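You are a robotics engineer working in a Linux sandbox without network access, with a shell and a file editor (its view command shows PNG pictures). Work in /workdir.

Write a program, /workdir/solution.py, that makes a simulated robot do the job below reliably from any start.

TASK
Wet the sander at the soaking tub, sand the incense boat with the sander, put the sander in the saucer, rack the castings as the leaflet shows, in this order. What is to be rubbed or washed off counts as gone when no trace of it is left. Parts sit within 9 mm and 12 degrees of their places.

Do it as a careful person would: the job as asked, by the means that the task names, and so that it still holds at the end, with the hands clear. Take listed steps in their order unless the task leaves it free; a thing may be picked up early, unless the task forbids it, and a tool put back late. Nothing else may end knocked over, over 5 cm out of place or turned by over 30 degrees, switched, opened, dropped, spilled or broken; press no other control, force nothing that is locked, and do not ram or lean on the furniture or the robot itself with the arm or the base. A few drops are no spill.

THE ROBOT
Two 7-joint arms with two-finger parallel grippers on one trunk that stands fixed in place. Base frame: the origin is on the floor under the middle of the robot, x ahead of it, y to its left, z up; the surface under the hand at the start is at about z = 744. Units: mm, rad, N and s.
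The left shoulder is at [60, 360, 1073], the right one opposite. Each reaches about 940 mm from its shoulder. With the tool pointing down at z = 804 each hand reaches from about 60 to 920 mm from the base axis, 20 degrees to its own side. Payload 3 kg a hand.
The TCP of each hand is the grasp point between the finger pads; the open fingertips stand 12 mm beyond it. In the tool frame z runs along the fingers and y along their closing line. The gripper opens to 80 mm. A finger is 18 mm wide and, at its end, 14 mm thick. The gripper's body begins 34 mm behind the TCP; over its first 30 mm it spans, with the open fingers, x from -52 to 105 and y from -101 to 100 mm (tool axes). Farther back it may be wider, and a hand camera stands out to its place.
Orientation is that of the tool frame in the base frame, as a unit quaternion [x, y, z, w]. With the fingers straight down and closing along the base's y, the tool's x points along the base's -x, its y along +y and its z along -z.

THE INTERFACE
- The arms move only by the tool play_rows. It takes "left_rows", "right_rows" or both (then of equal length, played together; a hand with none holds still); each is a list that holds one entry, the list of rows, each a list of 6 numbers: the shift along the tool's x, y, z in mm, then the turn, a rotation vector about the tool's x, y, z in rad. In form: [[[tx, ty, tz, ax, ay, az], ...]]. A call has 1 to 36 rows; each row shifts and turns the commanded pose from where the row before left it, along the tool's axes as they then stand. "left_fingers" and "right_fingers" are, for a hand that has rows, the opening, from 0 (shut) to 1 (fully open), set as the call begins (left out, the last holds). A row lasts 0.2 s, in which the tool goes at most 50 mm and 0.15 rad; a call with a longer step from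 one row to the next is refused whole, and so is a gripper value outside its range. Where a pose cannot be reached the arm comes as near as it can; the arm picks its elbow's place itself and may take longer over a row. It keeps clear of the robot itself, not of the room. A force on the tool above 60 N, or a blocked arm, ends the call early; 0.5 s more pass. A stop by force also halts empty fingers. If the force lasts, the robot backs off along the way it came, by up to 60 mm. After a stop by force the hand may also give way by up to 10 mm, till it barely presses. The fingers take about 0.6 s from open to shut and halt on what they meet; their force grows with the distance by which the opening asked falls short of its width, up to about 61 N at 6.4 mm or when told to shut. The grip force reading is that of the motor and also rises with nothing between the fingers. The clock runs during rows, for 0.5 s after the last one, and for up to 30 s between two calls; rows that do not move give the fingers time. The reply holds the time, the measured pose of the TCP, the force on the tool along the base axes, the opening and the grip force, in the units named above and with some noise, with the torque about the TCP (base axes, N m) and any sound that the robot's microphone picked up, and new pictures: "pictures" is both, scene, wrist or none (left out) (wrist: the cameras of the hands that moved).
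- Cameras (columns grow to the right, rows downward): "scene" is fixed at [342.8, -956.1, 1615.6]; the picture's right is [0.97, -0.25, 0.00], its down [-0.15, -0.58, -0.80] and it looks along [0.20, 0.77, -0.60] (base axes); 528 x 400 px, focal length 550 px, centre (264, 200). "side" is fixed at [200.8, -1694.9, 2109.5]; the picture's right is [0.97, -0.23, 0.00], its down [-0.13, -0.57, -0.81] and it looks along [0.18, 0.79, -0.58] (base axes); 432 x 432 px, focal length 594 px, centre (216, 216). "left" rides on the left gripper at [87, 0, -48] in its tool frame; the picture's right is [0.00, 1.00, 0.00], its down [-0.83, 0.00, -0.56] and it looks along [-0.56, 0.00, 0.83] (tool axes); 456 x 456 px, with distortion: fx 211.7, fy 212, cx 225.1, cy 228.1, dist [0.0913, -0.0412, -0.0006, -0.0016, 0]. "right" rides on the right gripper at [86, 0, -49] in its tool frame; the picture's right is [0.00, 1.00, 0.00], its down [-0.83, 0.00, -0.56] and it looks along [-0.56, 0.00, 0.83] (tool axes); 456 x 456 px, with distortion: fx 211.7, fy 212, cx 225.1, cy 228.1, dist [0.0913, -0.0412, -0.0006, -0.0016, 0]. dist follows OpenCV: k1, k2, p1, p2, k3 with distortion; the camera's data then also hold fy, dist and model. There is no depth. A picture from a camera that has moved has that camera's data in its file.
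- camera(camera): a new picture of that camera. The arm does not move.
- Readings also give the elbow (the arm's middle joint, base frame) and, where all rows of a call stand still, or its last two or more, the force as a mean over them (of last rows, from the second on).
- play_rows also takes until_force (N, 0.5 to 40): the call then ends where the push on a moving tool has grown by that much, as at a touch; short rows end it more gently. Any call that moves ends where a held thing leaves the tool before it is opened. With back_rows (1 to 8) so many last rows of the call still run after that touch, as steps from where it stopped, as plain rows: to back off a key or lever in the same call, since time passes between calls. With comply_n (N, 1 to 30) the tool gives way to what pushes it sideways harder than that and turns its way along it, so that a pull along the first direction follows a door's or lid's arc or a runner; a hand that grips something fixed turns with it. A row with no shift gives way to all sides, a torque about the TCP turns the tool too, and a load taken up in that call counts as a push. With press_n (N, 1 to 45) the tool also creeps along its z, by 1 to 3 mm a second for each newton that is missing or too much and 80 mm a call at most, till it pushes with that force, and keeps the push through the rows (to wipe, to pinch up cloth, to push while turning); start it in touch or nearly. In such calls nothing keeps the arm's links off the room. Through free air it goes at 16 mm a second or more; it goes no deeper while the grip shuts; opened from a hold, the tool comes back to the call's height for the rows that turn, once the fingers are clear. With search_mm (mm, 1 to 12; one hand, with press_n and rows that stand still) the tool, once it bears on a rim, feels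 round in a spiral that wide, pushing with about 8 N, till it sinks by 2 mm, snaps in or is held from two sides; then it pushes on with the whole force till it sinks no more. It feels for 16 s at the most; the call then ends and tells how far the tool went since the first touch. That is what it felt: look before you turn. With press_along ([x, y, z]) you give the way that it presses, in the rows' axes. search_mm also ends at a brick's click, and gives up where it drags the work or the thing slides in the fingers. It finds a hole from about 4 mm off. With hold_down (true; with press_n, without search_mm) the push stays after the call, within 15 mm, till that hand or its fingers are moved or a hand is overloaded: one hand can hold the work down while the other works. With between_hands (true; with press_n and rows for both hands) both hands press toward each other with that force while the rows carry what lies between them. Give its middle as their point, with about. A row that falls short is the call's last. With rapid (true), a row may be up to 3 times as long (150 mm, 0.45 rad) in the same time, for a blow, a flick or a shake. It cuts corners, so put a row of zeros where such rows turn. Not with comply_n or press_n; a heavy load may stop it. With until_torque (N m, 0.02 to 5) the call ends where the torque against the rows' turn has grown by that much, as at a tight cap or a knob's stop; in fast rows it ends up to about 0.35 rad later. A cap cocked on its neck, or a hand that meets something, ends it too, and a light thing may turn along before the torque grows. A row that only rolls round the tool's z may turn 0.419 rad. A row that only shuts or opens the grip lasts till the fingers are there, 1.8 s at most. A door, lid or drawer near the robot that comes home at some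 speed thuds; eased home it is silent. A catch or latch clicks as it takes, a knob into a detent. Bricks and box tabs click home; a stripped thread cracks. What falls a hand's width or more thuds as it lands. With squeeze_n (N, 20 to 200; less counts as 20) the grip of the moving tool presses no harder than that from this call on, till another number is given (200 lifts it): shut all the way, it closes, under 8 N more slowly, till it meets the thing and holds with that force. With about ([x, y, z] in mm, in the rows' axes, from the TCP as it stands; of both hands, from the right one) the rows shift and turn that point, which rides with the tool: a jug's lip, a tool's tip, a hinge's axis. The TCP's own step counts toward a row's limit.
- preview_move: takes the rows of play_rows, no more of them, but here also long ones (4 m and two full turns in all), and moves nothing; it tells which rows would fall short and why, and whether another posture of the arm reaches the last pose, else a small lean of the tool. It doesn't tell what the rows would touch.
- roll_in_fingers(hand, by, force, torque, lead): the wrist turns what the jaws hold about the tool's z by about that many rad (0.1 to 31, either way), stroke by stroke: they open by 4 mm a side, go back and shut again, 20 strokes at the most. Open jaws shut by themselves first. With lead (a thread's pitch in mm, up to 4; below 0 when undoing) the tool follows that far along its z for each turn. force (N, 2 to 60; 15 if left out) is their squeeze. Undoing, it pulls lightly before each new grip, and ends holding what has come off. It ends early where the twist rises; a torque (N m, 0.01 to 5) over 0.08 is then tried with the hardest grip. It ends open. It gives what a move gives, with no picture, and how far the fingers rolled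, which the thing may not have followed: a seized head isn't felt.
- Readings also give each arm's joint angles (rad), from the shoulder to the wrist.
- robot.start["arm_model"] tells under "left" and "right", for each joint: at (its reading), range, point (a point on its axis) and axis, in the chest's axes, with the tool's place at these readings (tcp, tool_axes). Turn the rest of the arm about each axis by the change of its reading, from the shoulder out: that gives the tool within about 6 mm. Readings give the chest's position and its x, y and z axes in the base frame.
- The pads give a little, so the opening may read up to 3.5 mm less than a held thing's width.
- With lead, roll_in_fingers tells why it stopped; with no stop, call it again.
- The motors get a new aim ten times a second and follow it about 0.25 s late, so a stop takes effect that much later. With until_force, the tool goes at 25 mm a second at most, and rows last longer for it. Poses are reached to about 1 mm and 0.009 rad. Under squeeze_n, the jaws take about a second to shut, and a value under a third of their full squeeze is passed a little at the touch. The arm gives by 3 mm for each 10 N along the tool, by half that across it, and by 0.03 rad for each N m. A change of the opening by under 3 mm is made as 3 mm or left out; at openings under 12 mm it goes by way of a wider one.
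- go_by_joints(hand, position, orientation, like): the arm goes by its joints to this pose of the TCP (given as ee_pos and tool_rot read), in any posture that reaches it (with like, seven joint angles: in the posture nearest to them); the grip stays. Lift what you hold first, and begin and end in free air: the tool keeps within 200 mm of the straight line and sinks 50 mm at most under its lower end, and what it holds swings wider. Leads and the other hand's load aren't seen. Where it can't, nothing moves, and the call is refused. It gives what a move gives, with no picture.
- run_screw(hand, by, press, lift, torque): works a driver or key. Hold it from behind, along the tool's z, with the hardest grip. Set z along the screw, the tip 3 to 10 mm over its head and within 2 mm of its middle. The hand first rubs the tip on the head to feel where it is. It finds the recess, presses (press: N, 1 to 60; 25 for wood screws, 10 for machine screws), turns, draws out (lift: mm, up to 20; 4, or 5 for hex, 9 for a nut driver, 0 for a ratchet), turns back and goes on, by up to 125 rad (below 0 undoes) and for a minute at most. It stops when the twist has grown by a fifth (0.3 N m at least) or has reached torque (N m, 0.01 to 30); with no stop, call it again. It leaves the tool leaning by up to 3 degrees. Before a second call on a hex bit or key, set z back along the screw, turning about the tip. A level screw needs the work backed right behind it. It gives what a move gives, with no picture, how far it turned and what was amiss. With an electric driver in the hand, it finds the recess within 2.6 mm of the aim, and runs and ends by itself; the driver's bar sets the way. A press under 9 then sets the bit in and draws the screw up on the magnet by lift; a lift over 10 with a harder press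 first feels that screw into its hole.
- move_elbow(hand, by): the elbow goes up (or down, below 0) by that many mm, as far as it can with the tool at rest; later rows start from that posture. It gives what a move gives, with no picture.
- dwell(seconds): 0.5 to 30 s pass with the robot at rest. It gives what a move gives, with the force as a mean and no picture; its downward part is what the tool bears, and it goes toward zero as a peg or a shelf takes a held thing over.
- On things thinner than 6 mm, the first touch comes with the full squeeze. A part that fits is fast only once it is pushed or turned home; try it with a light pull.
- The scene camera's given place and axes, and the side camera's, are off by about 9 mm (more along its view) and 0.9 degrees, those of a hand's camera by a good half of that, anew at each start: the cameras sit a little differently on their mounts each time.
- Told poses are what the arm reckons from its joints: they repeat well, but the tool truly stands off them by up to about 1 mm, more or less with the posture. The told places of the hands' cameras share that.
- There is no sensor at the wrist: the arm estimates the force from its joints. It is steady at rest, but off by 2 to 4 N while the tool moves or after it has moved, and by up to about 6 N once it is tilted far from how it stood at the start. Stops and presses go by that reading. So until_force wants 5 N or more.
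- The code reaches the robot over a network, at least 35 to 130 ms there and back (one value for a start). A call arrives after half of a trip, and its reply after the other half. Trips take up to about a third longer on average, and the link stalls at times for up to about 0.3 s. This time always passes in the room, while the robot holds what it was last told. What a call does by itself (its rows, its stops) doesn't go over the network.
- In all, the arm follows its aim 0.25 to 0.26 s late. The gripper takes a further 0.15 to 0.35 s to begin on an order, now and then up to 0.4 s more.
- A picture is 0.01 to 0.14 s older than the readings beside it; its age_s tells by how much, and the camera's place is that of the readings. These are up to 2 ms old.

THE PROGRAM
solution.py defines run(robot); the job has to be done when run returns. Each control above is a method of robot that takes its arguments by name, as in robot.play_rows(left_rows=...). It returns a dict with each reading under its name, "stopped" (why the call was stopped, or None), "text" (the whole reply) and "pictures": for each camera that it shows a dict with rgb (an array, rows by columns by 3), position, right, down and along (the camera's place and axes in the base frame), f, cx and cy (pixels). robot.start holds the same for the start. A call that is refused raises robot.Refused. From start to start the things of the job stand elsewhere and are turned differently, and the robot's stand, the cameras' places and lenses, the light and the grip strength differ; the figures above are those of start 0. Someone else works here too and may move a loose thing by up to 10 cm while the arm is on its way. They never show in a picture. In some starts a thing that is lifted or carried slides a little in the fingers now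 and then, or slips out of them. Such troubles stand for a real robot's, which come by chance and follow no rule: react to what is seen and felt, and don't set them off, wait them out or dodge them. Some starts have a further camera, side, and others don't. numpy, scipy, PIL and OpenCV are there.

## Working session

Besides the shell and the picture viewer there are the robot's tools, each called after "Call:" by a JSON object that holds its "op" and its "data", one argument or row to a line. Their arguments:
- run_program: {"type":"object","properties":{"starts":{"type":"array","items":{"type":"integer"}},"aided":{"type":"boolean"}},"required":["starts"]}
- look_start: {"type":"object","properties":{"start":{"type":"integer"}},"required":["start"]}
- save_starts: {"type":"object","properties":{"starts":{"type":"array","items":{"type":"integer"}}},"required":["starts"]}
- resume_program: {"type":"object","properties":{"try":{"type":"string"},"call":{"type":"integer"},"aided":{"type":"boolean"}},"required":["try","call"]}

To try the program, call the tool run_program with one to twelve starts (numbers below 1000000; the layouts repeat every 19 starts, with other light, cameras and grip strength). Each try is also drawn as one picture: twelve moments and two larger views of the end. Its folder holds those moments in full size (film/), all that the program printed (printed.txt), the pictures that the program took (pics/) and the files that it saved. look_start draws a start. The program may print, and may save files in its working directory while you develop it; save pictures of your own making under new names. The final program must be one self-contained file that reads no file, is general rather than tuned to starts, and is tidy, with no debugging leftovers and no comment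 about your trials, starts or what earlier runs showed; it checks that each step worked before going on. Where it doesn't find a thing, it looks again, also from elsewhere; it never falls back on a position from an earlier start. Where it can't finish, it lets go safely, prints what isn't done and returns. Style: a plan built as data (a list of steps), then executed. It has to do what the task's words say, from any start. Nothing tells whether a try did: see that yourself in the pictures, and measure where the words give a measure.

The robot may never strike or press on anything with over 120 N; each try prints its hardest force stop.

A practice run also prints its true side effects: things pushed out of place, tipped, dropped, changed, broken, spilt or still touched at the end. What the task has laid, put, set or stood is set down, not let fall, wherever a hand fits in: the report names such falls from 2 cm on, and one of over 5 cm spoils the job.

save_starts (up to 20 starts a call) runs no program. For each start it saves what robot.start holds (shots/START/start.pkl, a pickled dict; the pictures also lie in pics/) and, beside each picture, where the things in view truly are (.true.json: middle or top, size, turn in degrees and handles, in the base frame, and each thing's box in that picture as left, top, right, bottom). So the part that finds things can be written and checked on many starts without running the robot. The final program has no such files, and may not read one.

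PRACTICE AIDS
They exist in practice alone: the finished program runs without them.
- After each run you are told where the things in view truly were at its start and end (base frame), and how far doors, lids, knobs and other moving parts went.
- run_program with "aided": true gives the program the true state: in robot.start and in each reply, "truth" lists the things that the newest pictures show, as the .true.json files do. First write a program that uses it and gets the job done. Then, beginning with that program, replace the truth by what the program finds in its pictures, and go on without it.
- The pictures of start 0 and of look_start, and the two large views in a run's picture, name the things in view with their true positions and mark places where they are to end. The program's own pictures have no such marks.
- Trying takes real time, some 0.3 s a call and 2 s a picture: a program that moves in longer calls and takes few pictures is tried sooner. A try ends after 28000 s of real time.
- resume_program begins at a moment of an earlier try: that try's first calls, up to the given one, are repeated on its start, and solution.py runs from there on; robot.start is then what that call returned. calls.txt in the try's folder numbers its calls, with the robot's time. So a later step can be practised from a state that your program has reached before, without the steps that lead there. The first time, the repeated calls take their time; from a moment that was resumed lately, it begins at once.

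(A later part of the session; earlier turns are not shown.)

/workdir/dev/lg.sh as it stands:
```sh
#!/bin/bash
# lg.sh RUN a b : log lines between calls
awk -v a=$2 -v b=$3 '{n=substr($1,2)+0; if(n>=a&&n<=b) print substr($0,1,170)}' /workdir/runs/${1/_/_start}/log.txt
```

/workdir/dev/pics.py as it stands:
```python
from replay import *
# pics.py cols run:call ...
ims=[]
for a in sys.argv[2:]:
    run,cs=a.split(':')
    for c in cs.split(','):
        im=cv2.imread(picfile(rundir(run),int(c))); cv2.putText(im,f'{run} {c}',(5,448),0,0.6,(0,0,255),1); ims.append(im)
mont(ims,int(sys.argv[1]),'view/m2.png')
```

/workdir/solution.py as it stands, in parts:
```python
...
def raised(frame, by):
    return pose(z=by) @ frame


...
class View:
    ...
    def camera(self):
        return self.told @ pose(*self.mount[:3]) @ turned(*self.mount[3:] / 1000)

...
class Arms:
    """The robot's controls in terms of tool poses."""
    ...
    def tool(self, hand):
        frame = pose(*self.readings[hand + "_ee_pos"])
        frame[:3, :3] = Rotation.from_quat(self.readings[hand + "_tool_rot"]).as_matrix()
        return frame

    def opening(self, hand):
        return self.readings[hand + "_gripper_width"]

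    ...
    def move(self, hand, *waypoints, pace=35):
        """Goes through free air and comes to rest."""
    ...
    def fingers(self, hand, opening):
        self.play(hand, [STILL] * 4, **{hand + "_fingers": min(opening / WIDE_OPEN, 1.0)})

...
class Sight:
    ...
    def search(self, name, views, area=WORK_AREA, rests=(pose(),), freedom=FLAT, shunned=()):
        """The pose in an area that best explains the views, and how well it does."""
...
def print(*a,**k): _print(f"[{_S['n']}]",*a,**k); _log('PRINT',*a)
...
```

Call:
{"op": "run_program", "data": {
  "starts": [52,54,55,56,57,58,59,60,61,62,63,64]
}}

```text
start 52: the program ran to its end; ended at 907 s after 348 calls; force stops 0; side effects: none; picture: runs/049_start52/film.png
truly, at the start (base frame, mm): sander middle [486.0, 26.0, 759.0], turned 109.0 degrees; soaking tub middle [548.0, 253.0, 781.0], turned 103.0 degrees; incense boat middle [621.0, -10.0, 749.0], turned -119.0 degrees; saucer top [495.0, -107.0, 743.0], turned -59.0 degrees; peg drainer middle [677.0, -253.0, 775.0], turned 12.0 degrees; taper pot middle [619.0, 217.0, 777.0], turned 103.0 degrees; taper pot middle [584.0, 325.0, 777.0], turned 103.0 degrees; cube pot middle [476.0, 289.0, 765.0], turned 103.0 degrees; six-sided pot middle [512.0, 182.0, 770.0], turned 103.0 degrees; saucer middle [495.0, -107.0, 747.0], turned 121.0 degrees; liner flask middle [697.0, -440.0, 793.0], turned -77.0 degrees; soap pump middle [794.0, -460.0, 801.0], turned -77.0 degrees; pump stand middle [804.0, -457.0, 778.0], turned -77.0 degrees; drainer leaflet middle [856.0, 106.0, 872.0], turned -77.0 degrees; dispenser sleeve middle [716.0, -523.0, 782.0], turned -77.0 degrees; soap holder middle [608.0, -522.0, 751.0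], turned -77.0 degrees
truly, at the end (base frame, mm): sander middle [496.0, -107.0, 763.0], turned 122.0 degrees; soaking tub middle [548.0, 253.0, 781.0], turned 103.0 degrees; incense boat middle [643.0, -303.0, 762.0], turned 12.0 degrees; saucer top [495.0, -107.0, 743.0], turned -59.0 degrees; peg drainer middle [677.0, -253.0, 775.0], turned 12.0 degrees; taper pot middle [754.0, -189.0, 791.0], turned 79.0 degrees; taper pot middle [582.0, -223.0, 791.0], turned 62.0 degrees; cube pot middle [668.0, -207.0, 779.0], turned -79.0 degrees; six-sided pot middle [772.0, -275.0, 784.0], turned 132.0 degrees
[348] The job is done.

start 54: the program ran to its end; ended at 1130 s after 442 calls; force stops 0; side effects: none; picture: runs/049_start54/film.png
truly, at the start (base frame, mm): sander middle [609.0, -61.0, 762.0], turned 35.0 degrees; soaking tub middle [621.0, 194.0, 783.0], turned 94.0 degrees; incense boat middle [788.0, -33.0, 752.0], turned -73.0 degrees; saucer top [546.0, -244.0, 745.0], turned 99.0 degrees; peg drainer middle [733.0, -296.0, 778.0], turned -99.0 degrees; taper pot middle [686.0, 147.0, 780.0], turned 94.0 degrees; taper pot middle [667.0, 259.0, 780.0], turned 94.0 degrees; cube pot middle [556.0, 241.0, 768.0], turned 94.0 degrees; six-sided pot middle [574.0, 129.0, 773.0], turned 94.0 degrees; saucer middle [546.0, -244.0, 750.0], turned -81.0 degrees; liner flask middle [719.0, -552.0, 796.0], turned -86.0 degrees
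truly, at the end (base frame, mm): sander middle [546.0, -245.0, 766.0], turned 99.0 degrees; soaking tub middle [621.0, 194.0, 783.0], turned 94.0 degrees; incense boat middle [700.0, -244.0, 765.0], turned -100.0 degrees; saucer top [546.0, -244.0, 745.0], turned 99.0 degrees; peg drainer middle [732.0, -296.0, 778.0], turned -100.0 degrees; taper pot middle [766.0, -391.0, 794.0], turned 60.0 degrees; taper pot middle [794.0, -218.0, 794.0], turned -43.0 degrees; cube pot middle [773.0, -303.0, 782.0], turned -10.0 degrees; six-sided pot middle [677.0, -375.0, 787.0], turned 141.0 degrees
[183] sand the incense boat: the sander did not meet the boat
[442] The job is done.

start 55: the program ran to its end; ended at 1789 s after 663 calls; force stops 0; side effects: drain tall1 on the floor; picture: runs/049_start55/film.png
truly, at the start (base frame, mm): sander middle [532.0, -105.0, 753.0], turned -92.0 degrees; soaking tub middle [570.0, 232.0, 775.0], turned 9.0 degrees; incense boat middle [647.0, -13.0, 743.0], turned -49.0 degrees; saucer top [552.0, -235.0, 737.0], turned 107.0 degrees; peg drainer middle [730.0, -267.0, 769.0], turned -73.0 degrees; taper pot middle [529.0, 163.0, 771.0], turned 9.0 degrees; taper pot middle [639.0, 191.0, 771.0], turned 9.0 degrees; cube pot middle [611.0, 301.0, 759.0], turned 9.0 degrees; six-sided pot middle [501.0, 273.0, 764.0], turned 9.0 degrees; saucer middle [552.0, -235.0, 741.0], turned -73.0 degrees; liner flask middle [732.0, -512.0, 787.0], turned -80.0 degrees; soap pump middle [827.0, -536.0, 795.0], turned -80.0 degrees; soap holder middle [638.0, -588.0, 745.0], turned -80.0 degrees; dispenser sleeve middle [746.0, -595.0, 776.0], turned -80.0 degrees; pump stand middle [837.0, -534.0, 772.0],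 turned -80.0 degrees
truly, at the end (base frame, mm): sander middle [553.0, -236.0, 757.0], turned -73.0 degrees; soaking tub middle [570.0, 232.0, 775.0], turned 9.0 degrees; incense boat middle [678.0, -236.0, 756.0], turned -73.0 degrees; saucer top [552.0, -235.0, 737.0], turned 107.0 degrees; peg drainer middle [730.0, -267.0, 769.0], turned -73.0 degrees; taper pot middle [-103.0, -735.0, 18.0], turned -106.0 degrees; taper pot middle [749.0, -169.0, 785.0], turned -20.0 degrees; cube pot middle [611.0, 301.0, 760.0], turned 9.0 degrees; six-sided pot middle [501.0, 273.0, 764.0], turned 10.0 degrees
[337] rack the other taper pot: the second taper pot is nowhere to be seen
[372] rack the other taper pot: the second taper pot is nowhere to be seen
[401] rack the other taper pot: the second taper pot is nowhere to be seen
[447] rack the other taper pot: the second taper pot is nowhere to be seen
[479] rack the other taper pot: the second taper pot is nowhere to be seen
[509] rack the other taper pot: the second taper pot is nowhere to be seen
[545] rack the other taper pot: the second taper pot is nowhere to be seen
[586] rack the other taper pot: the second taper pot is nowhere to be seen
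[615] rack the other taper pot: the second taper pot is nowhere to be seen
[655] rack the other taper pot: the second taper pot is nowhere to be seen
[663] Not done: rack the other taper pot; rack the cube pot; rack the six-sided pot; check that all is in its place

start 56: the program ran to its end; ended at 1099 s after 436 calls; force stops 0; side effects: none; picture: runs/049_start56/film.png
truly, at the start (base frame, mm): sander middle [510.0, -230.0, 754.0], turned 41.0 degrees; soaking tub middle [679.0, -38.0, 775.0], turned 74.0 degrees; incense boat middle [695.0, -320.0, 744.0], turned 176.0 degrees; saucer top [481.0, -351.0, 737.0], turned 64.0 degrees; peg drainer middle [618.0, -522.0, 770.0], turned -106.0 degrees; taper pot middle [724.0, -104.0, 772.0], turned 74.0 degrees; taper pot middle [745.0, 7.0, 772.0], turned 74.0 degrees; cube pot middle [634.0, 28.0, 760.0], turned 74.0 degrees; six-sided pot middle [613.0, -83.0, 765.0], turned 74.0 degrees; saucer middle [481.0, -351.0, 742.0], turned -116.0 degrees
truly, at the end (base frame, mm): sander middle [480.0, -354.0, 758.0], turned 65.0 degrees; soaking tub middle [679.0, -38.0, 775.0], turned 74.0 degrees; incense boat middle [591.0, -467.0, 757.0], turned -106.0 degrees; saucer top [481.0, -351.0, 737.0], turned 64.0 degrees; peg drainer middle [618.0, -522.0, 770.0], turned -106.0 degrees; taper pot middle [639.0, -619.0, 786.0], turned -120.0 degrees; taper pot middle [688.0, -450.0, 786.0], turned 81.0 degrees; cube pot middle [663.0, -536.0, 774.0], turned -16.0 degrees; six-sided pot middle [553.0, -596.0, 779.0], turned 15.0 degrees; saucer middle [481.0, -351.0, 742.0], turned -116.0 degrees
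[193] sand the incense boat: the left hand did not close on the boat as it should
[436] The job is done.

start 57: the program ran to its end; ended at 969 s after 390 calls; force stops 0; side effects: none; picture: runs/049_start57/film.png
truly, at the start (base frame, mm): sander middle [524.0, 30.0, 764.0], turned 71.0 degrees; soaking tub middle [572.0, 300.0, 786.0], turned 105.0 degrees; incense boat middle [634.0, 92.0, 754.0], turned 9.0 degrees; saucer top [539.0, -162.0, 748.0], turned 110.0 degrees; peg drainer middle [733.0, -136.0, 780.0], turned -83.0 degrees; taper pot middle [644.0, 266.0, 782.0], turned 105.0 degrees; taper pot middle [606.0, 373.0, 782.0], turned 105.0 degrees; cube pot middle [499.0, 334.0, 770.0], turned 105.0 degrees; six-sided pot middle [538.0, 228.0, 775.0], turned 105.0 degrees; saucer middle [539.0, -162.0, 752.0], turned -70.0 degrees
truly, at the end (base frame, mm): sander middle [540.0, -163.0, 768.0], turned 110.0 degrees; soaking tub middle [572.0, 300.0, 786.0], turned 105.0 degrees; incense boat middle [686.0, -97.0, 767.0], turned -83.0 degrees; saucer top [539.0, -162.0, 748.0], turned 110.0 degrees; peg drainer middle [733.0, -136.0, 780.0], turned -83.0 degrees; taper pot middle [789.0, -218.0, 796.0], turned 28.0 degrees; taper pot middle [768.0, -45.0, 796.0], turned 46.0 degrees; cube pot middle [779.0, -131.0, 784.0], turned -83.0 degrees; six-sided pot middle [702.0, -230.0, 789.0], turned 38.0 degrees
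[390] The job is done.

start 58: the program ran to its end; ended at 908 s after 353 calls; force stops 0; side effects: none; picture: runs/049_start58/film.png
truly, at the start (base frame, mm): sander middle [493.0, -41.0, 764.0], turned 56.0 degrees; soaking tub middle [569.0, 205.0, 786.0], turned 92.0 degrees; incense boat middle [624.0, -93.0, 754.0], turned -26.0 degrees; saucer top [479.0, -272.0, 748.0], turned 89.0 degrees; peg drainer middle [668.0, -370.0, 780.0], turned 2.0 degrees; taper pot middle [632.0, 155.0, 782.0], turned 92.0 degrees; taper pot middle [619.0, 267.0, 782.0], turned 92.0 degrees; cube pot middle [507.0, 254.0, 770.0], turned 92.0 degrees; six-sided pot middle [520.0, 142.0, 775.0], turned 92.0 degrees; saucer middle [479.0, -272.0, 752.0], turned -91.0 degrees; liner flask middle [616.0, -552.0, 798.0], turned -88.0 degrees; drainer leaflet middle [862.0, -40.0, 877.0], turned -85.0 degrees; soap pump middle [707.0, -590.0, 806.0], turned -88.0 degrees
truly, at the end (base frame, mm): sander middle [479.0, -273.0, 768.0], turned 89.0 degrees; soaking tub middle [569.0, 205.0, 786.0], turned 92.0 degrees; incense boat middle [625.0, -414.0, 767.0], turned 2.0 degrees; saucer top [479.0, -272.0, 748.0], turned 89.0 degrees; peg drainer middle [668.0, -370.0, 780.0], turned 2.0 degrees; taper pot middle [755.0, -319.0, 796.0], turned -2.0 degrees; taper pot middle [579.0, -325.0, 796.0], turned 120.0 degrees; cube pot middle [667.0, -323.0, 784.0], turned -88.0 degrees; six-sided pot middle [758.0, -409.0, 789.0], turned 122.0 degrees; saucer middle [479.0, -272.0, 752.0], turned -91.0 degrees
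[43] lay the boat ready: the right hand did not close on the boat as it should
[353] The job is done.

start 59: the program ran to its end; ended at 948 s after 366 calls; force stops 0; side effects: none; picture: runs/049_start59/film.png
truly, at the start (base frame, mm): sander middle [552.0, 19.0, 766.0], turned 152.0 degrees; soaking tub middle [626.0, 256.0, 787.0], turned 100.0 degrees; incense boat middle [762.0, 40.0, 756.0], turned -122.0 degrees; saucer top [561.0, -114.0, 749.0], turned -97.0 degrees; peg drainer middle [760.0, -237.0, 782.0], turned -88.0 degrees; taper pot middle [695.0, 215.0, 784.0], turned 100.0 degrees; taper pot middle [666.0, 325.0, 784.0], turned 100.0 degrees; cube pot middle [557.0, 297.0, 772.0], turned 100.0 degrees; six-sided pot middle [585.0, 187.0, 777.0], turned 100.0 degrees; saucer middle [561.0, -114.0, 754.0], turned 83.0 degrees
truly, at the end (base frame, mm): sander middle [562.0, -112.0, 770.0], turned -97.0 degrees; soaking tub middle [626.0, 256.0, 787.0], turned 100.0 degrees; incense boat middle [717.0, -193.0, 769.0], turned -88.0 degrees; saucer top [561.0, -114.0, 749.0], turned -97.0 degrees; peg drainer middle [760.0, -237.0, 782.0], turned -88.0 degrees; taper pot middle [809.0, -323.0, 798.0], turned 39.0 degrees; taper pot middle [805.0, -147.0, 798.0], turned 98.0 degrees; cube pot middle [807.0, -236.0, 786.0], turned -90.0 degrees; six-sided pot middle [720.0, -326.0, 791.0], turned 32.0 degrees
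[366] The job is done.

start 60: the program ran to its end; ended at 1045 s after 409 calls; force stops 0; side effects: none; picture: runs/049_start60/film.png
truly, at the start (base frame, mm): sander middle [635.0, -33.0, 751.0], turned 174.0 degrees; soaking tub middle [730.0, 203.0, 773.0], turned 99.0 degrees; incense boat middle [807.0, -54.0, 741.0], turned 34.0 degrees; saucer top [646.0, -235.0, 735.0], turned 86.0 degrees; peg drainer middle [833.0, -339.0, 767.0], turned -91.0 degrees; taper pot middle [799.0, 162.0, 769.0], turned 99.0 degrees; taper pot middle [772.0, 271.0, 769.0], turned 99.0 degrees; cube pot middle [662.0, 244.0, 757.0], turned 99.0 degrees; six-sided pot middle [689.0, 134.0, 762.0], turned 99.0 degrees; saucer middle [646.0, -235.0, 739.0], turned -94.0 degrees; liner flask middle [789.0, -564.0, 785.0], turned -86.0 degrees
truly, at the end (base frame, mm): sander middle [647.0, -236.0, 755.0], turned 86.0 degrees; soaking tub middle [730.0, 203.0, 773.0], turned 99.0 degrees; incense boat middle [793.0, -293.0, 754.0], turned -91.0 degrees; saucer top [647.0, -235.0, 735.0], turned 86.0 degrees; peg drainer middle [833.0, -339.0, 767.0], turned -91.0 degrees; taper pot middle [879.0, -427.0, 783.0], turned 120.0 degrees; taper pot middle [887.0, -250.0, 783.0], turned 59.0 degrees; cube pot middle [877.0, -340.0, 771.0], turned -90.0 degrees; six-sided pot middle [790.0, -427.0, 776.0], turned 30.0 degrees
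[291] rack the other taper pot: the left hand fell short: stopped in row 26 (left hand): the held thing left the tool; the commanded pose is now the measured one
[409] The job is done.

start 61: the program ran to its end; ended at 913 s after 340 calls; force stops 0; side effects: none; picture: runs/049_start61/film.png
truly, at the start (base frame, mm): sander middle [488.0, -177.0, 765.0], turned -151.0 degrees; soaking tub middle [616.0, 29.0, 786.0], turned 80.0 degrees; incense boat middle [610.0, -226.0, 755.0], turned 136.0 degrees; saucer top [379.0, -380.0, 748.0], turned 85.0 degrees; peg drainer middle [580.0, -460.0, 781.0], turned -107.0 degrees; taper pot middle [667.0, -33.0, 783.0], turned 80.0 degrees; taper pot middle [677.0, 80.0, 783.0], turned 80.0 degrees; cube pot middle [565.0, 90.0, 771.0], turned 80.0 degrees; six-sided pot middle [555.0, -23.0, 776.0], turned 80.0 degrees; saucer middle [379.0, -380.0, 753.0], turned -95.0 degrees; liner flask middle [472.0, -688.0, 799.0], turned -102.0 degrees; drainer leaflet middle [842.0, -256.0, 878.0], turned -102.0 degrees
truly, at the end (base frame, mm): sander middle [378.0, -382.0, 769.0], turned -95.0 degrees; soaking tub middle [616.0, 29.0, 786.0], turned 80.0 degrees; incense boat middle [555.0, -404.0, 768.0], turned -108.0 degrees; saucer top [379.0, -380.0, 748.0], turned 85.0 degrees; peg drainer middle [580.0, -460.0, 781.0], turned -107.0 degrees; taper pot middle [599.0, -558.0, 797.0], turned -128.0 degrees; taper pot middle [651.0, -390.0, 797.0], turned 34.0 degrees; cube pot middle [625.0, -475.0, 785.0], turned -17.0 degrees; six-sided pot middle [513.0, -532.0, 790.0], turned 133.0 degrees; saucer middle [379.0, -380.0, 753.0], turned -95.0 degrees; liner flask middle [472.0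, -688.0, 799.0], turned -102.0 degrees
[59] wet the sander at the soaking tub: the right hand fell short: stopped in row 4 (right hand): the held thing left the tool; the commanded pose is now the measured one
[338] The job is done.

start 62: the program ran to its end; ended at 1000 s after 387 calls; force stops 0; side effects: none; picture: runs/049_start62/film.png
truly, at the start (base frame, mm): sander middle [565.0, 79.0, 767.0], turned 59.0 degrees; soaking tub middle [587.0, 299.0, 788.0], turned 101.0 degrees; incense boat middle [727.0, 80.0, 757.0], turned 21.0 degrees; saucer top [537.0, -95.0, 750.0], turned 102.0 degrees; peg drainer middle [729.0, -179.0, 783.0], turned -92.0 degrees; taper pot middle [657.0, 261.0, 785.0], turned 101.0 degrees; taper pot middle [625.0, 369.0, 785.0], turned 101.0 degrees; cube pot middle [517.0, 337.0, 773.0], turned 101.0 degrees; six-sided pot middle [549.0, 229.0, 778.0], turned 101.0 degrees; saucer middle [537.0, -95.0, 755.0], turned -78.0 degrees; liner flask middle [741.0, -425.0, 801.0], turned -81.0 degrees
truly, at the end (base frame, mm): sander middle [536.0, -96.0, 771.0], turned 103.0 degrees; soaking tub middle [587.0, 299.0, 788.0], turned 101.0 degrees; incense boat middle [689.0, -134.0, 770.0], turned -93.0 degrees; saucer top [537.0, -95.0, 750.0], turned 102.0 degrees; peg drainer middle [729.0, -179.0, 783.0], turned -92.0 degrees; taper pot middle [779.0, -94.0, 799.0], turned 108.0 degrees; taper pot middle [774.0, -269.0, 799.0], turned -49.0 degrees; cube pot middle [776.0, -181.0, 787.0], turned -2.0 degrees; six-sided pot middle [684.0, -267.0, 792.0], turned 28.0 degrees
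[387] The job is done.

start 63: the program ran to its end; ended at 950 s after 364 calls; force stops 0; side effects: none; picture: runs/049_start63/film.png
truly, at the start (base frame, mm): sander middle [595.0, 23.0, 769.0], turned 112.0 degrees; soaking tub middle [540.0, 289.0, 790.0], turned 99.0 degrees; incense boat middle [723.0, 54.0, 759.0], turned -98.0 degrees; saucer top [548.0, -144.0, 752.0], turned 101.0 degrees; peg drainer middle [727.0, -172.0, 785.0], turned -75.0 degrees; taper pot middle [608.0, 247.0, 787.0], turned 99.0 degrees; taper pot middle [582.0, 357.0, 787.0], turned 99.0 degrees; cube pot middle [472.0, 331.0, 775.0], turned 99.0 degrees; six-sided pot middle [498.0, 221.0, 780.0], turned 99.0 degrees; saucer middle [548.0, -144.0, 757.0], turned -79.0 degrees
truly, at the end (base frame, mm): sander middle [550.0, -146.0, 773.0], turned 101.0 degrees; soaking tub middle [540.0, 289.0, 790.0], turned 99.0 degrees; incense boat middle [674.0, -140.0, 772.0], turned -75.0 degrees; saucer top [549.0, -144.0, 752.0], turned 101.0 degrees; peg drainer middle [727.0, -172.0, 785.0], turned -75.0 degrees; taper pot middle [796.0, -244.0, 801.0], turned 52.0 degrees; taper pot middle [751.0, -75.0, 801.0], turned -10.0 degrees; cube pot middle [773.0, -159.0, 789.0], turned 15.0 degrees; six-sided pot middle [711.0, -268.0, 794.0], turned 44.0 degrees
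[95] sand the incense boat: the saucer is not where it was
[364] The job is done.

start 64: the program ran to its end; ended at 853 s after 323 calls; force stops 0; side effects: none; picture: runs/049_start64/film.png
truly, at the start (base frame, mm): sander middle [624.0, -167.0, 770.0], turned 178.0 degrees; soaking tub middle [591.0, 129.0, 791.0], turned 91.0 degrees; incense boat middle [561.0, -72.0, 760.0], turned -176.0 degrees; saucer top [487.0, -340.0, 753.0], turned 80.0 degrees; peg drainer middle [656.0, -405.0, 786.0], turned -88.0 degrees; taper pot middle [653.0, 78.0, 788.0], turned 91.0 degrees; taper pot middle [642.0, 191.0, 788.0], turned 91.0 degrees; cube pot middle [529.0, 180.0, 776.0], turned 91.0 degrees; six-sided pot middle [540.0, 67.0, 781.0], turned 91.0 degrees; saucer middle [487.0, -340.0, 758.0], turned -100.0 degrees
truly, at the end (base frame, mm): sander middle [487.0, -340.0, 774.0], turned -100.0 degrees; soaking tub middle [591.0, 129.0, 791.0], turned 91.0 degrees; incense boat middle [613.0, -361.0, 773.0], turned -88.0 degrees; saucer top [487.0, -340.0, 753.0], turned 80.0 degrees; peg drainer middle [656.0, -405.0, 786.0], turned -88.0 degrees; taper pot middle [707.0, -492.0, 802.0], turned -105.0 degrees; taper pot middle [701.0, -315.0, 802.0], turned 98.0 degrees; cube pot middle [703.0, -405.0, 790.0], turned 2.0 degrees; six-sided pot middle [618.0, -495.0, 795.0], turned 33.0 degrees; saucer middle [487.0, -340.0, 758.0], turned -100.0 degrees
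[323] The job is done.
```

View /workdir/view/m1.png

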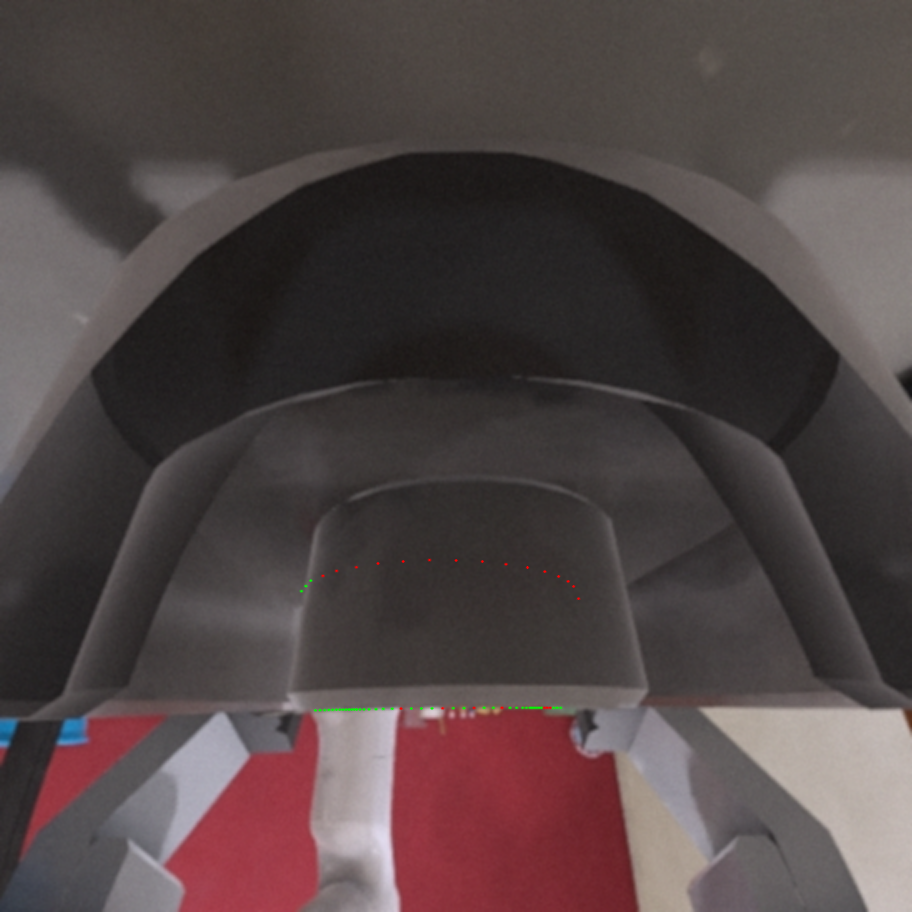

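```bash
cd /workdir/dev && ls -la ../view/m1.png view/m1.png 2>&1; ./lg.sh 049_55 225 345; echo; ./lg.sh 049_54 165 215; echo; ./lg.sh 049_54 370 445; echo; ./lg.sh 049_63 85 102
```

```text
ls: cannot access 'view/m1.png': No such file or directory
-rw-r--r-- 1 agent agent 743485 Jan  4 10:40 ../view/m1.png
[225 t643]   confirm boat True (677.4,-236.0,746.8,-74) 0.95 
[225 t643] take right taper pot w50 z-14 l20
[228 t653]   confirm taper pot True (639.0,191.7,737.8,-179) 0.84 
[232 t662]   took True 49.6
[232 t662] set down right (750.1,-169.7,751.8,152)
[234 t668]   in hand taper pot  [-1.1, 0.0, 0.0] 1.6 
[234 t668]   confirm drainer True (730.2,-267.0,733.8,-73) 0.82 
[238 t678]   lowered 1.1 [-0.6, 0.2, 1.0]
[242 t683]   confirm taper pot True (749.5,-168.9,751.8,154) 0.89 
[242 t683] take right second taper pot w50 z-9 l0
[244 t689]     search second taper pot (600.3,182.5,737.8,-168) 0.82
[244 t689]   confirm second taper pot True (600.3,182.5,737.8,-168) 0.82 
[244 t689]   took False 79.5
[244 t689] take right second taper pot w50 z-14 l0
[246 t693]   confirm second taper pot True (602.3,183.7,737.8,-176) 0.88 
[250 t702]   took True 48.8
[250 t702] set down right (800.6,-337.7,751.8,17)
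[254 t712]   in hand second taper pot  [-0.0, -0.0, 0.2] 1.5 
[254 t712]   confirm drainer True (730.2,-267.1,733.8,-73) 0.81 
[258 t722]   lowered 0.3 [-1.3, 0.0, 1.7]
[262 t726]     search second taper pot (702.3,-264.9,751.8,5) 0.31
[262 t726]   confirm second taper pot False (801.8,-338.2,751.8,17) 0.03 
[264 t730]     search second taper pot (684.4,-312.9,776.8,-73) T90 0.51
[273 t749]     search second taper pot (727.6,-326.5,751.8,-172) 0.13
[273 t749]     search second taper pot (670.7,-381.9,776.8,20) T90 0.16
[273 t749]     search second taper pot (680.9,-319.5,819.8,69) T180 0.13
[273 t749]   inspect second taper pot False False False False
[275 t763]     search second taper pot (687.5,-274.1,776.8,103) T90 0.29
[277 t769]     search second taper pot (686.4,-251.2,751.8,22) 0.39
[286 t788]     search second taper pot (729.8,-229.0,751.8,-1) 0.16
[286 t788]     search second taper pot (690.8,-291.6,776.8,106) T90 0.33
[286 t788]     search second taper pot (669.4,-225.0,819.8,-90) T180 0.15
[286 t788]   inspect second taper pot False False False False
[291 t811]     search second taper pot (785.8,-261.4,776.8,107) T90 0.56
[304 t842]     search second taper pot (816.2,-270.7,751.8,-171) 0.18
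[304 t842]     search second taper pot (725.2,-199.3,776.8,-72) T90 0.23
[304 t842]     search second taper pot (757.1,-221.2,819.8,90) T180 0.16
[304 t842]   inspect second taper pot False False False False
[306 t855]     search second taper pot (609.5,263.8,737.8,-175) 0.31
[308 t863]     search second taper pot (609.3,263.8,737.8,2) 0.59
[321 t894]     search second taper pot (599.7,265.6,737.8,-5) 0.15
[321 t894]     search second taper pot (613.2,297.3,762.8,-168) T90 0.23
[321 t894]     search second taper pot (597.3,262.6,805.8,-135) T180 0.15
[321 t894]   inspect second taper pot False False False False
[327 t914]     search second taper pot (843.7,-158.0,733.8,-178) 0.36
[337 t937]     search second taper pot (839.8,-153.6,733.8,-173) 0.22
[337 t937]     search second taper pot (809.3,-154.5,758.8,8) T90 0.17
[337 t937]     search second taper pot (839.0,-154.1,801.8,83) T180 0.19
[337 t937]   inspect second taper pot False False False False
[337 t937] PRINT rack the other taper pot: the second taper pot is nowhere to be seen

[172 t491] take left boat w56 z-2 l26
[175 t494]   confirm boat True (620.6,-107.9,742.1,-120) 0.91 
[179 t504]   took True 55.2
[183 t519] PRINT sand the incense boat: the sander did not meet the boat
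[198 t548] station right (650.2,-98.6,742.1,-120) [-26, -14]
[198 t548] take left boat w56 z1 l0
[201 t561]     search boat (658.3,-43.9,742.1,-122) 0.87
[201 t561]   confirm boat True (658.3,-43.9,742.1,-122) 0.87 
[201 t561]   took False 80.0
[201 t561] take left boat w56 z2 l10
[203 t563]   confirm boat True (658.3,-42.9,742.1,-122) 0.93 
[207 t573]   took True 54.4
[207 t573] set down left (650.2,-98.6,742.1,-120)
[209 t575]   in hand boat  [1.2, -0.3, -6.5] -0.1 
[213 t583]   lowered 0.6 [-0.9, -0.5, -0.3]

[371 t979]   confirm cube pot True (556.6,241.3,746.1,4) 0.82 
[375 t988]   took True 47.5
[375 t988] set down left (590.2,194.6,746.1,-90)
[377 t993]   in hand cube pot  [-1.2, 0.3, 4.2] 7.5 
[380 t998]   lowered 7.0 [1.1, -0.4, 1.3]
[384 t1003]   confirm cube pot True (590.2,198.0,746.1,-89) 0.81 
[384 t1003] take right cube pot w48 z-3 l0
[390 t1020]   confirm cube pot True (589.7,197.2,746.1,-89) 0.82 
[394 t1028]   took True 47.7
[394 t1028] set down right (779.2,-304.6,760.1,-100)
[396 t1036]   in hand cube pot  [-0.1, -1.0, -1.3] 2.6 
[396 t1036]   confirm drainer True (732.6,-296.4,742.1,-100) 0.68 
[400 t1046]   lowered 0.5 [3.1, 1.7, -0.4]
[404 t1051]     search cube pot (772.0,-303.1,760.1,81) 0.82
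[404 t1051]   confirm cube pot True (772.0,-303.1,760.1,81) 0.82 
[404 t1051] take right cube pot w48 z-3 l0
[406 t1054]   confirm cube pot True (772.4,-303.3,760.1,80) 0.85 
[410 t1062]   took True 47.5
[410 t1062] set down right (778.9,-304.2,760.1,80)
[412 t1064]   in hand cube pot  [-0.4, -0.8, -0.2] 0.6 
[412 t1064]   confirm drainer True (731.7,-296.2,742.1,-100) 0.66 
[416 t1074]   lowered -0.1 [2.2, -0.5, -0.8]
[420 t1079]     search cube pot (772.7,-302.8,760.1,80) 0.89
[420 t1079]   confirm cube pot True (772.7,-302.8,760.1,80) 0.89 
[420 t1079] take right six-sided pot w50 z-3 l10
[422 t1086]   confirm six-sided pot True (573.7,128.9,746.1,-146) 0.76 
[426 t1094]   took True 49.8
[426 t1094] set down right (675.6,-375.9,760.1,-100)
[428 t1102]   in hand six-sided pot  [-1.9, -0.1, -3.4] 2.1 
[428 t1102]   confirm drainer True (731.6,-295.9,742.1,-100) 0.65 
[432 t1112]   lowered 1.6 [0.6, 0.0, -0.9]
[436 t1116]   confirm six-sided pot True (675.7,-375.0,760.1,-101) 0.83 
[438 t1121]   confirm saucer True (545.1,-243.7,742.1,99) 0.83 
[438 t1121]   confirm sander True (546.3,-244.8,745.6,99) 0.77 
[440 t1124]   confirm drainer True (731.5,-296.0,742.1,-100) 0.64 
[440 t1124]   confirm boat True (698.7,-244.0,755.1,-100) 0.9 
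[440 t1124]   confirm taper pot True (792.8,-218.5,760.1,65) 0.81 
[440 t1124]   confirm second taper pot True (764.8,-391.3,760.1,-3) 0.78 
[440 t1124]   confirm cube pot True (772.5,-303.4,760.1,81) 0.82 
[440 t1124]   confirm six-sided pot True (675.9,-375.4,760.1,-99) 0.86 
[442 t1130] PRINT The job is done.
[442 t1130] end cpu 70

[86 t251] sand half 0
[92 t273] take left boat w56 z-2 l26
[95 t276]     search saucer (555.9,-134.8,749.1,-78) 0.61
[95 t276]   confirm saucer True (555.9,-134.8,749.1,-78) 0.61 
[95 t276] PRINT sand the incense boat: the saucer is not where it was
[100 t283] sand half 0
[102 t286] take left boat w56 z-2 l26
```

```bash
cd /workdir && python3 dev/replay.py 049_55 243 264 | cut -c1-250; grep -n SOUND runs/049_start55/log.txt; python3 dev/pics.py 3 049_55:228,244,246,254,262,264 && echo OK
```

```text
243 r 25 {} 689.0 [528.1, 162.3, 852.8] [-1.8, -0.7, 0.1] 79.5   
244 camera {'camera': 'right'}
245 r 13 {} 692.8 [600.8, 182.1, 846.1] [-1.9, -1.9, 1.3] 79.5   
246 camera {'camera': 'right'}
247 r 7 {} 695.0 [602.2, 184.1, 847.2] [-1.7, -0.8, 1.8] 79.5   
248 r 4 {'fingers': 0.81} 696.9 [602.3, 184.1, 847.2] [-1.9, -0.9, 1.8] 64.5   
249 r 12 {'l_force': 6} 699.9 [602.6, 184.0, 791.7] [-1.7, -0.5, 1.5] 64.5   
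250 r 4 {'fingers': 0.0} 701.7 [602.6, 184.1, 791.7] [-1.3, 0.3, 1.8] 48.8   
251 r 36 {} 709.6 [802.1, -337.0, 893.9] [-1.2, -0.7, -0.3] 48.8   
252 r 1 {} 710.5 [802.1, -336.9, 894.0] [-1.3, -0.8, -0.2] 48.8   
253 move_elbow {'hand': 'right', 'by': 300}
254 camera {'camera': 'right'}
255 r 6 {} 714.0 [800.0, -337.6, 893.0] [-1.8, -0.6, 1.2] 48.8   
256 r 16 {'l_force': 6} 717.8 [800.3, -338.9, 812.7] [-2.3, -1.2, 0.9] 48.8   
257 r 12 {'l_force': 6} 720.3 [800.8, -338.3, 805.7] [-1.5, -0.2, 1.0] 48.8 stopped in row 9 (right hand): the force on the tool changed by as much as was asked; the   
258 r 7 {'l_force': 6} 721.8 [801.5, -338.6, 805.8] [-1.3, 0.0, 1.7] 48.8 stopped in row 4 (right hand): the force on the tool changed by as much as was asked; the   
259 r 4 {'fingers': 0.8} 723.4 [800.6, -338.0, 805.6] [-0.3, 0.3, 0.7] 63.7   
260 r 3 {} 724.6 [800.3, -339.3, 873.7] [-0.2, 0.8, -0.5] 63.8   
261 r 4 {'fingers': 1.0} 726.5 [800.4, -339.4, 873.3] [-0.3, 0.8, -0.6] 79.8   
262 camera {'camera': 'right'}
263 r 13 {} 730.0 [802.6, -338.0, 934.2] [-2.3, -0.3, 0.0] 79.8   
264 camera {'camera': 'right'}
OK
```

View /workdir/view/m2.png

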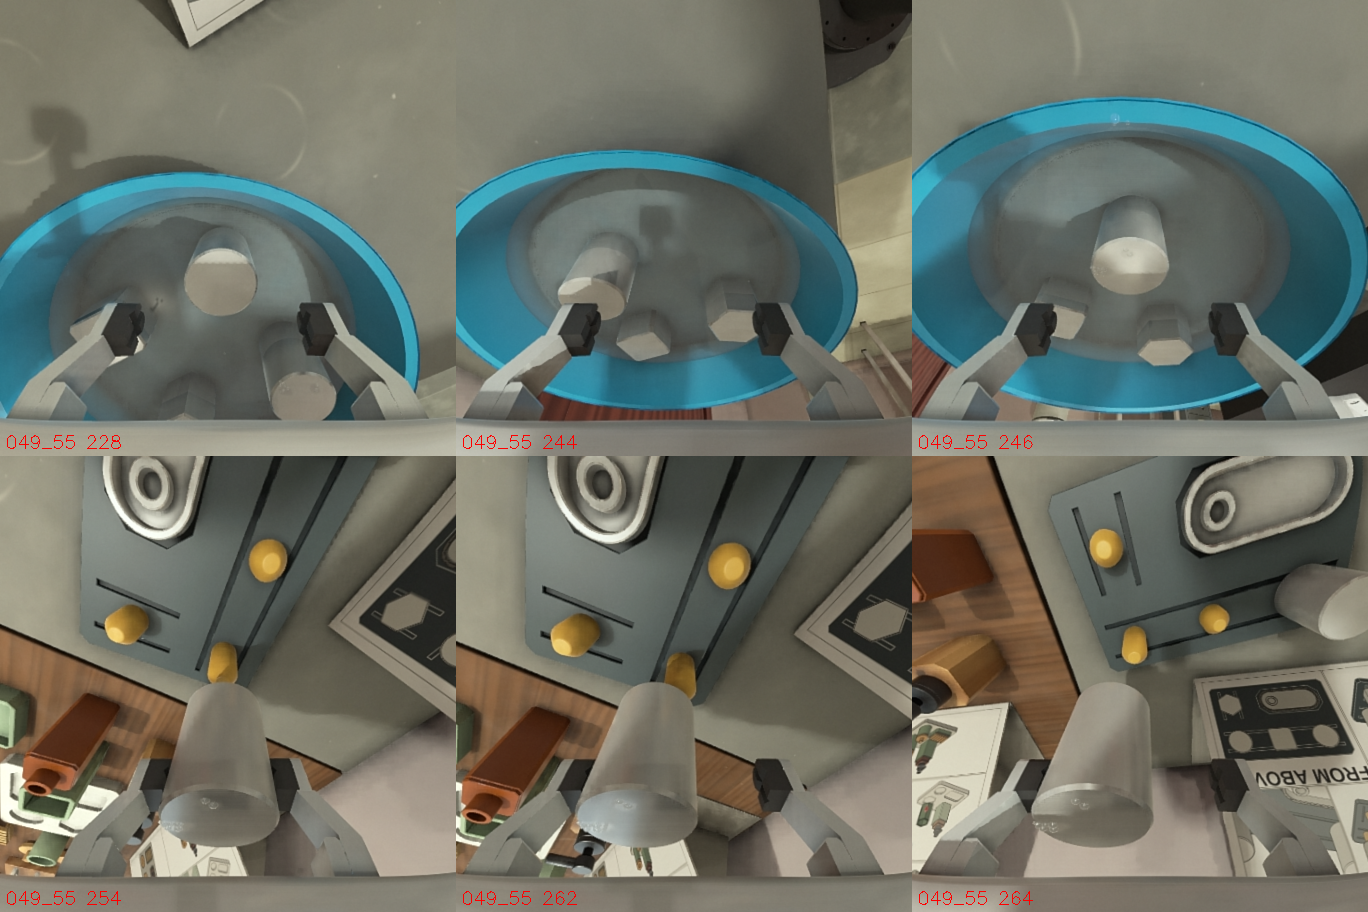

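```bash
cd /workdir && python3 - <<'E'
import re,glob,collections
W=collections.defaultdict(list)
for f in sorted(glob.glob('runs/0[234]*_start*/log.txt')):
    cur=None
    for l in open(f):
        m=re.search(r'take \w+ (.*?) w(\S+) z(\S+) l(\d+)',l)
        if m: cur=(m.group(1).replace('second ',''),m.group(2),m.group(3) if 'taper' in m.group(1) else '',m.group(4) if 'taper' in m.group(1) else '')
        m=re.search(r'took True (\S+)',l)
        if m: W[cur].append(float(m.group(1)))
for k,v in sorted(W.items()): print(k,dict(sorted(collections.Counter(v).items())))
E
python3 dev/pics.py 4 049_55:266,269,271,273,275,277,280,282 || grep camera runs/049_start55/calls.txt | awk '$1>264 && $1<300'
cat src/*.py > solution.py; cat >> solution.py <<'E'

def run(robot):
    a=Arms(robot); h='right'
    def show(s): print(s,a.readings['t'],a.readings[h+'_ee_pos'],a.readings[h+'_force'],a.opening(h),a.readings[h+'_gripper_force'],a.readings.get('stopped'))
    show('start')
    a.fingers(h,64); show('64'); robot.camera(camera=h)
    a.fingers(h,80); show('80'); robot.camera(camera=h)
    a.move(h,raised(a.tool(h),70)); show('up'); robot.camera(camera=h)
E
```

```text
266 734.7 s camera
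268 738.8 s camera
271 744.7 s camera
273 749.0 s camera
275 762.8 s camera
277 768.9 s camera
279 773.6 s camera
281 777.8 s camera
283 782.1 s camera
286 787.8 s camera
291 811.1 s camera
295 825.3 s camera
298 830.5 s cameraTraceback (most recent call last):
  File "<stdin>", line 10, in <module>
TypeError: '<' not supported between instances of 'NoneType' and 'tuple'
Traceback (most recent call last):
  File "/workdir/dev/pics.py", line 7, in <module>
    im=cv2.imread(picfile(rundir(run),int(c))); cv2.putText(im,f'{run} {c}',(5,448),0,0.6,(0,0,255),1); ims.append(im)
                  ~~~~~~~^^^^^^^^^^^^^^^^^^^^
  File "/workdir/dev/replay.py", line 8, in picfile
    return [f for f in sorted(glob.glob(d+'/pics/*.png'),key=lambda f:int(f.split('/')[-1].split('_')[0])) if '/000_' not in f][ns.index(i)]
                                                                                                                                ~~~~~~~~^^^
ValueError: 269 is not in list
```

Call:
{"op": "resume_program", "data": {
  "try": "049_start55",
  "call": 258
}}

```text
start 55: the program ran to its end; ended at 727 s after 6 calls; force stops 0; side effects: drain tall1 is still touched; picture: runs/050_start55/film.png
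truly, at the start (base frame, mm): sander middle [532.0, -105.0, 753.0], turned -92.0 degrees; soaking tub middle [570.0, 232.0, 775.0], turned 9.0 degrees; incense boat middle [647.0, -13.0, 743.0], turned -49.0 degrees; saucer top [552.0, -235.0, 737.0], turned 107.0 degrees; peg drainer middle [730.0, -267.0, 769.0], turned -73.0 degrees; taper pot middle [529.0, 163.0, 771.0], turned 9.0 degrees; taper pot middle [639.0, 191.0, 771.0], turned 9.0 degrees; cube pot middle [611.0, 301.0, 759.0], turned 9.0 degrees; six-sided pot middle [501.0, 273.0, 764.0], turned 9.0 degrees; saucer middle [552.0, -235.0, 741.0], turned -73.0 degrees; liner flask middle [732.0, -512.0, 787.0], turned -80.0 degrees; soap pump middle [827.0, -536.0, 795.0], turned -80.0 degrees; soap holder middle [638.0, -588.0, 745.0], turned -80.0 degrees; dispenser sleeve middle [746.0, -595.0, 776.0], turned -80.0 degrees; pump stand middle [837.0, -534.0, 772.0], turned -80.0 degrees
truly, at the end (base frame, mm): sander middle [553.0, -236.0, 757.0], turned -73.0 degrees; soaking tub middle [570.0, 232.0, 775.0], turned 9.0 degrees; incense boat middle [675.0, -238.0, 756.0], turned -75.0 degrees; saucer top [552.0, -235.0, 737.0], turned 107.0 degrees; peg drainer middle [726.0, -270.0, 769.0], turned -75.0 degrees; taper pot middle [789.0, -349.0, 856.0], turned -156.0 degrees; taper pot middle [748.0, -173.0, 785.0], turned -22.0 degrees; cube pot middle [611.0, 301.0, 760.0], turned 9.0 degrees; six-sided pot middle [501.0, 273.0, 764.0], turned 10.0 degrees; soap pump middle [827.0, -536.0, 795.0], turned -80.0 degrees; liner flask middle [732.0, -512.0, 787.0], turned -80.0 degrees; pump stand middle [837.0, -534.0, 772.0], turned -80.0 degrees; dispenser sleeve middle [746.0, -595.0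, 776.0], turned -80.0 degrees; saucer middle [552.0, -235.0, 741.0], turned -73.0 degrees; soap holder middle [638.0, -588.0, 745.0], turned -80.0 degrees; drainer leaflet middle [929.0, -31.0, 866.0], turned -81.0 degrees
start 721.8 [801.7, -338.7, 805.8] [-1.3, 0.0, 1.7] 48.8 52.9 stopped in row 4 (right hand): the force on the tool changed by as much as was asked; the commanded pose now lies on the row's line, as far along as the tool got
64 723.4 [800.6, -338.1, 805.6] [-0.3, 0.3, 0.7] 63.7 0.0 None
80 725.4 [800.9, -338.5, 805.5] [0.7, 0.6, 0.6] 79.6 0.0 None
up 726.7 [800.3, -338.9, 875.7] [-2.4, -0.3, -0.6] 79.8 0.1 None
```

```bash
cd /workdir; ls; ls dev src; wc -l src/*; cat dev/build.sh
```

```text
dev
pics
runs
shots
solution.py
src
start0
view
dev:
adj.pkl
base.py
build.sh
crop.py
debug.py
drops.py
exp1.py
exp2.py
exp3.py
exp4.py
exp_drop.py
exp_hold.py
exp_rub.py
exp_slip.py
fk.py
j7.py
joints.py
layouts.pkl
lg.sh
lib.py
mc.py
meas.py
mont.py
mounts.pkl
pairs.pkl
pics.py
replay.py
rim.py
rim2.py
rim3.py
sift.py
slips.py
src_bak_022
src_bak_026
src_bak_035
sub.py
summ.py
t1.py
t10.py
t11.py
t12.py
t13.py
t14.py
t15.py
t16.py
t17.py
t18.py
t19.py
t2.py
t20.py
t3.py
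t4.py
t5.py
t6.py
t7.py
t8.py
t9.py
top.py

src:
a_head.py
b_shapes.py
c_vision.py
d_arms.py
e_grasps.py
f_bench.py
g_sight.py
h_job.py
   84 src/a_head.py
  134 src/b_shapes.py
  306 src/c_vision.py
  168 src/d_arms.py
  100 src/e_grasps.py
  233 src/f_bench.py
  232 src/g_sight.py
  528 src/h_job.py
 1785 total
#!/bin/bash
cd /workdir; cat src/*.py > solution.py
[ "$1" = final ] || cat dev/debug.py >> solution.py
python3 -m pyflakes solution.py 2>/dev/null | head; python3 -c "import solution"; wc -l solution.py
```

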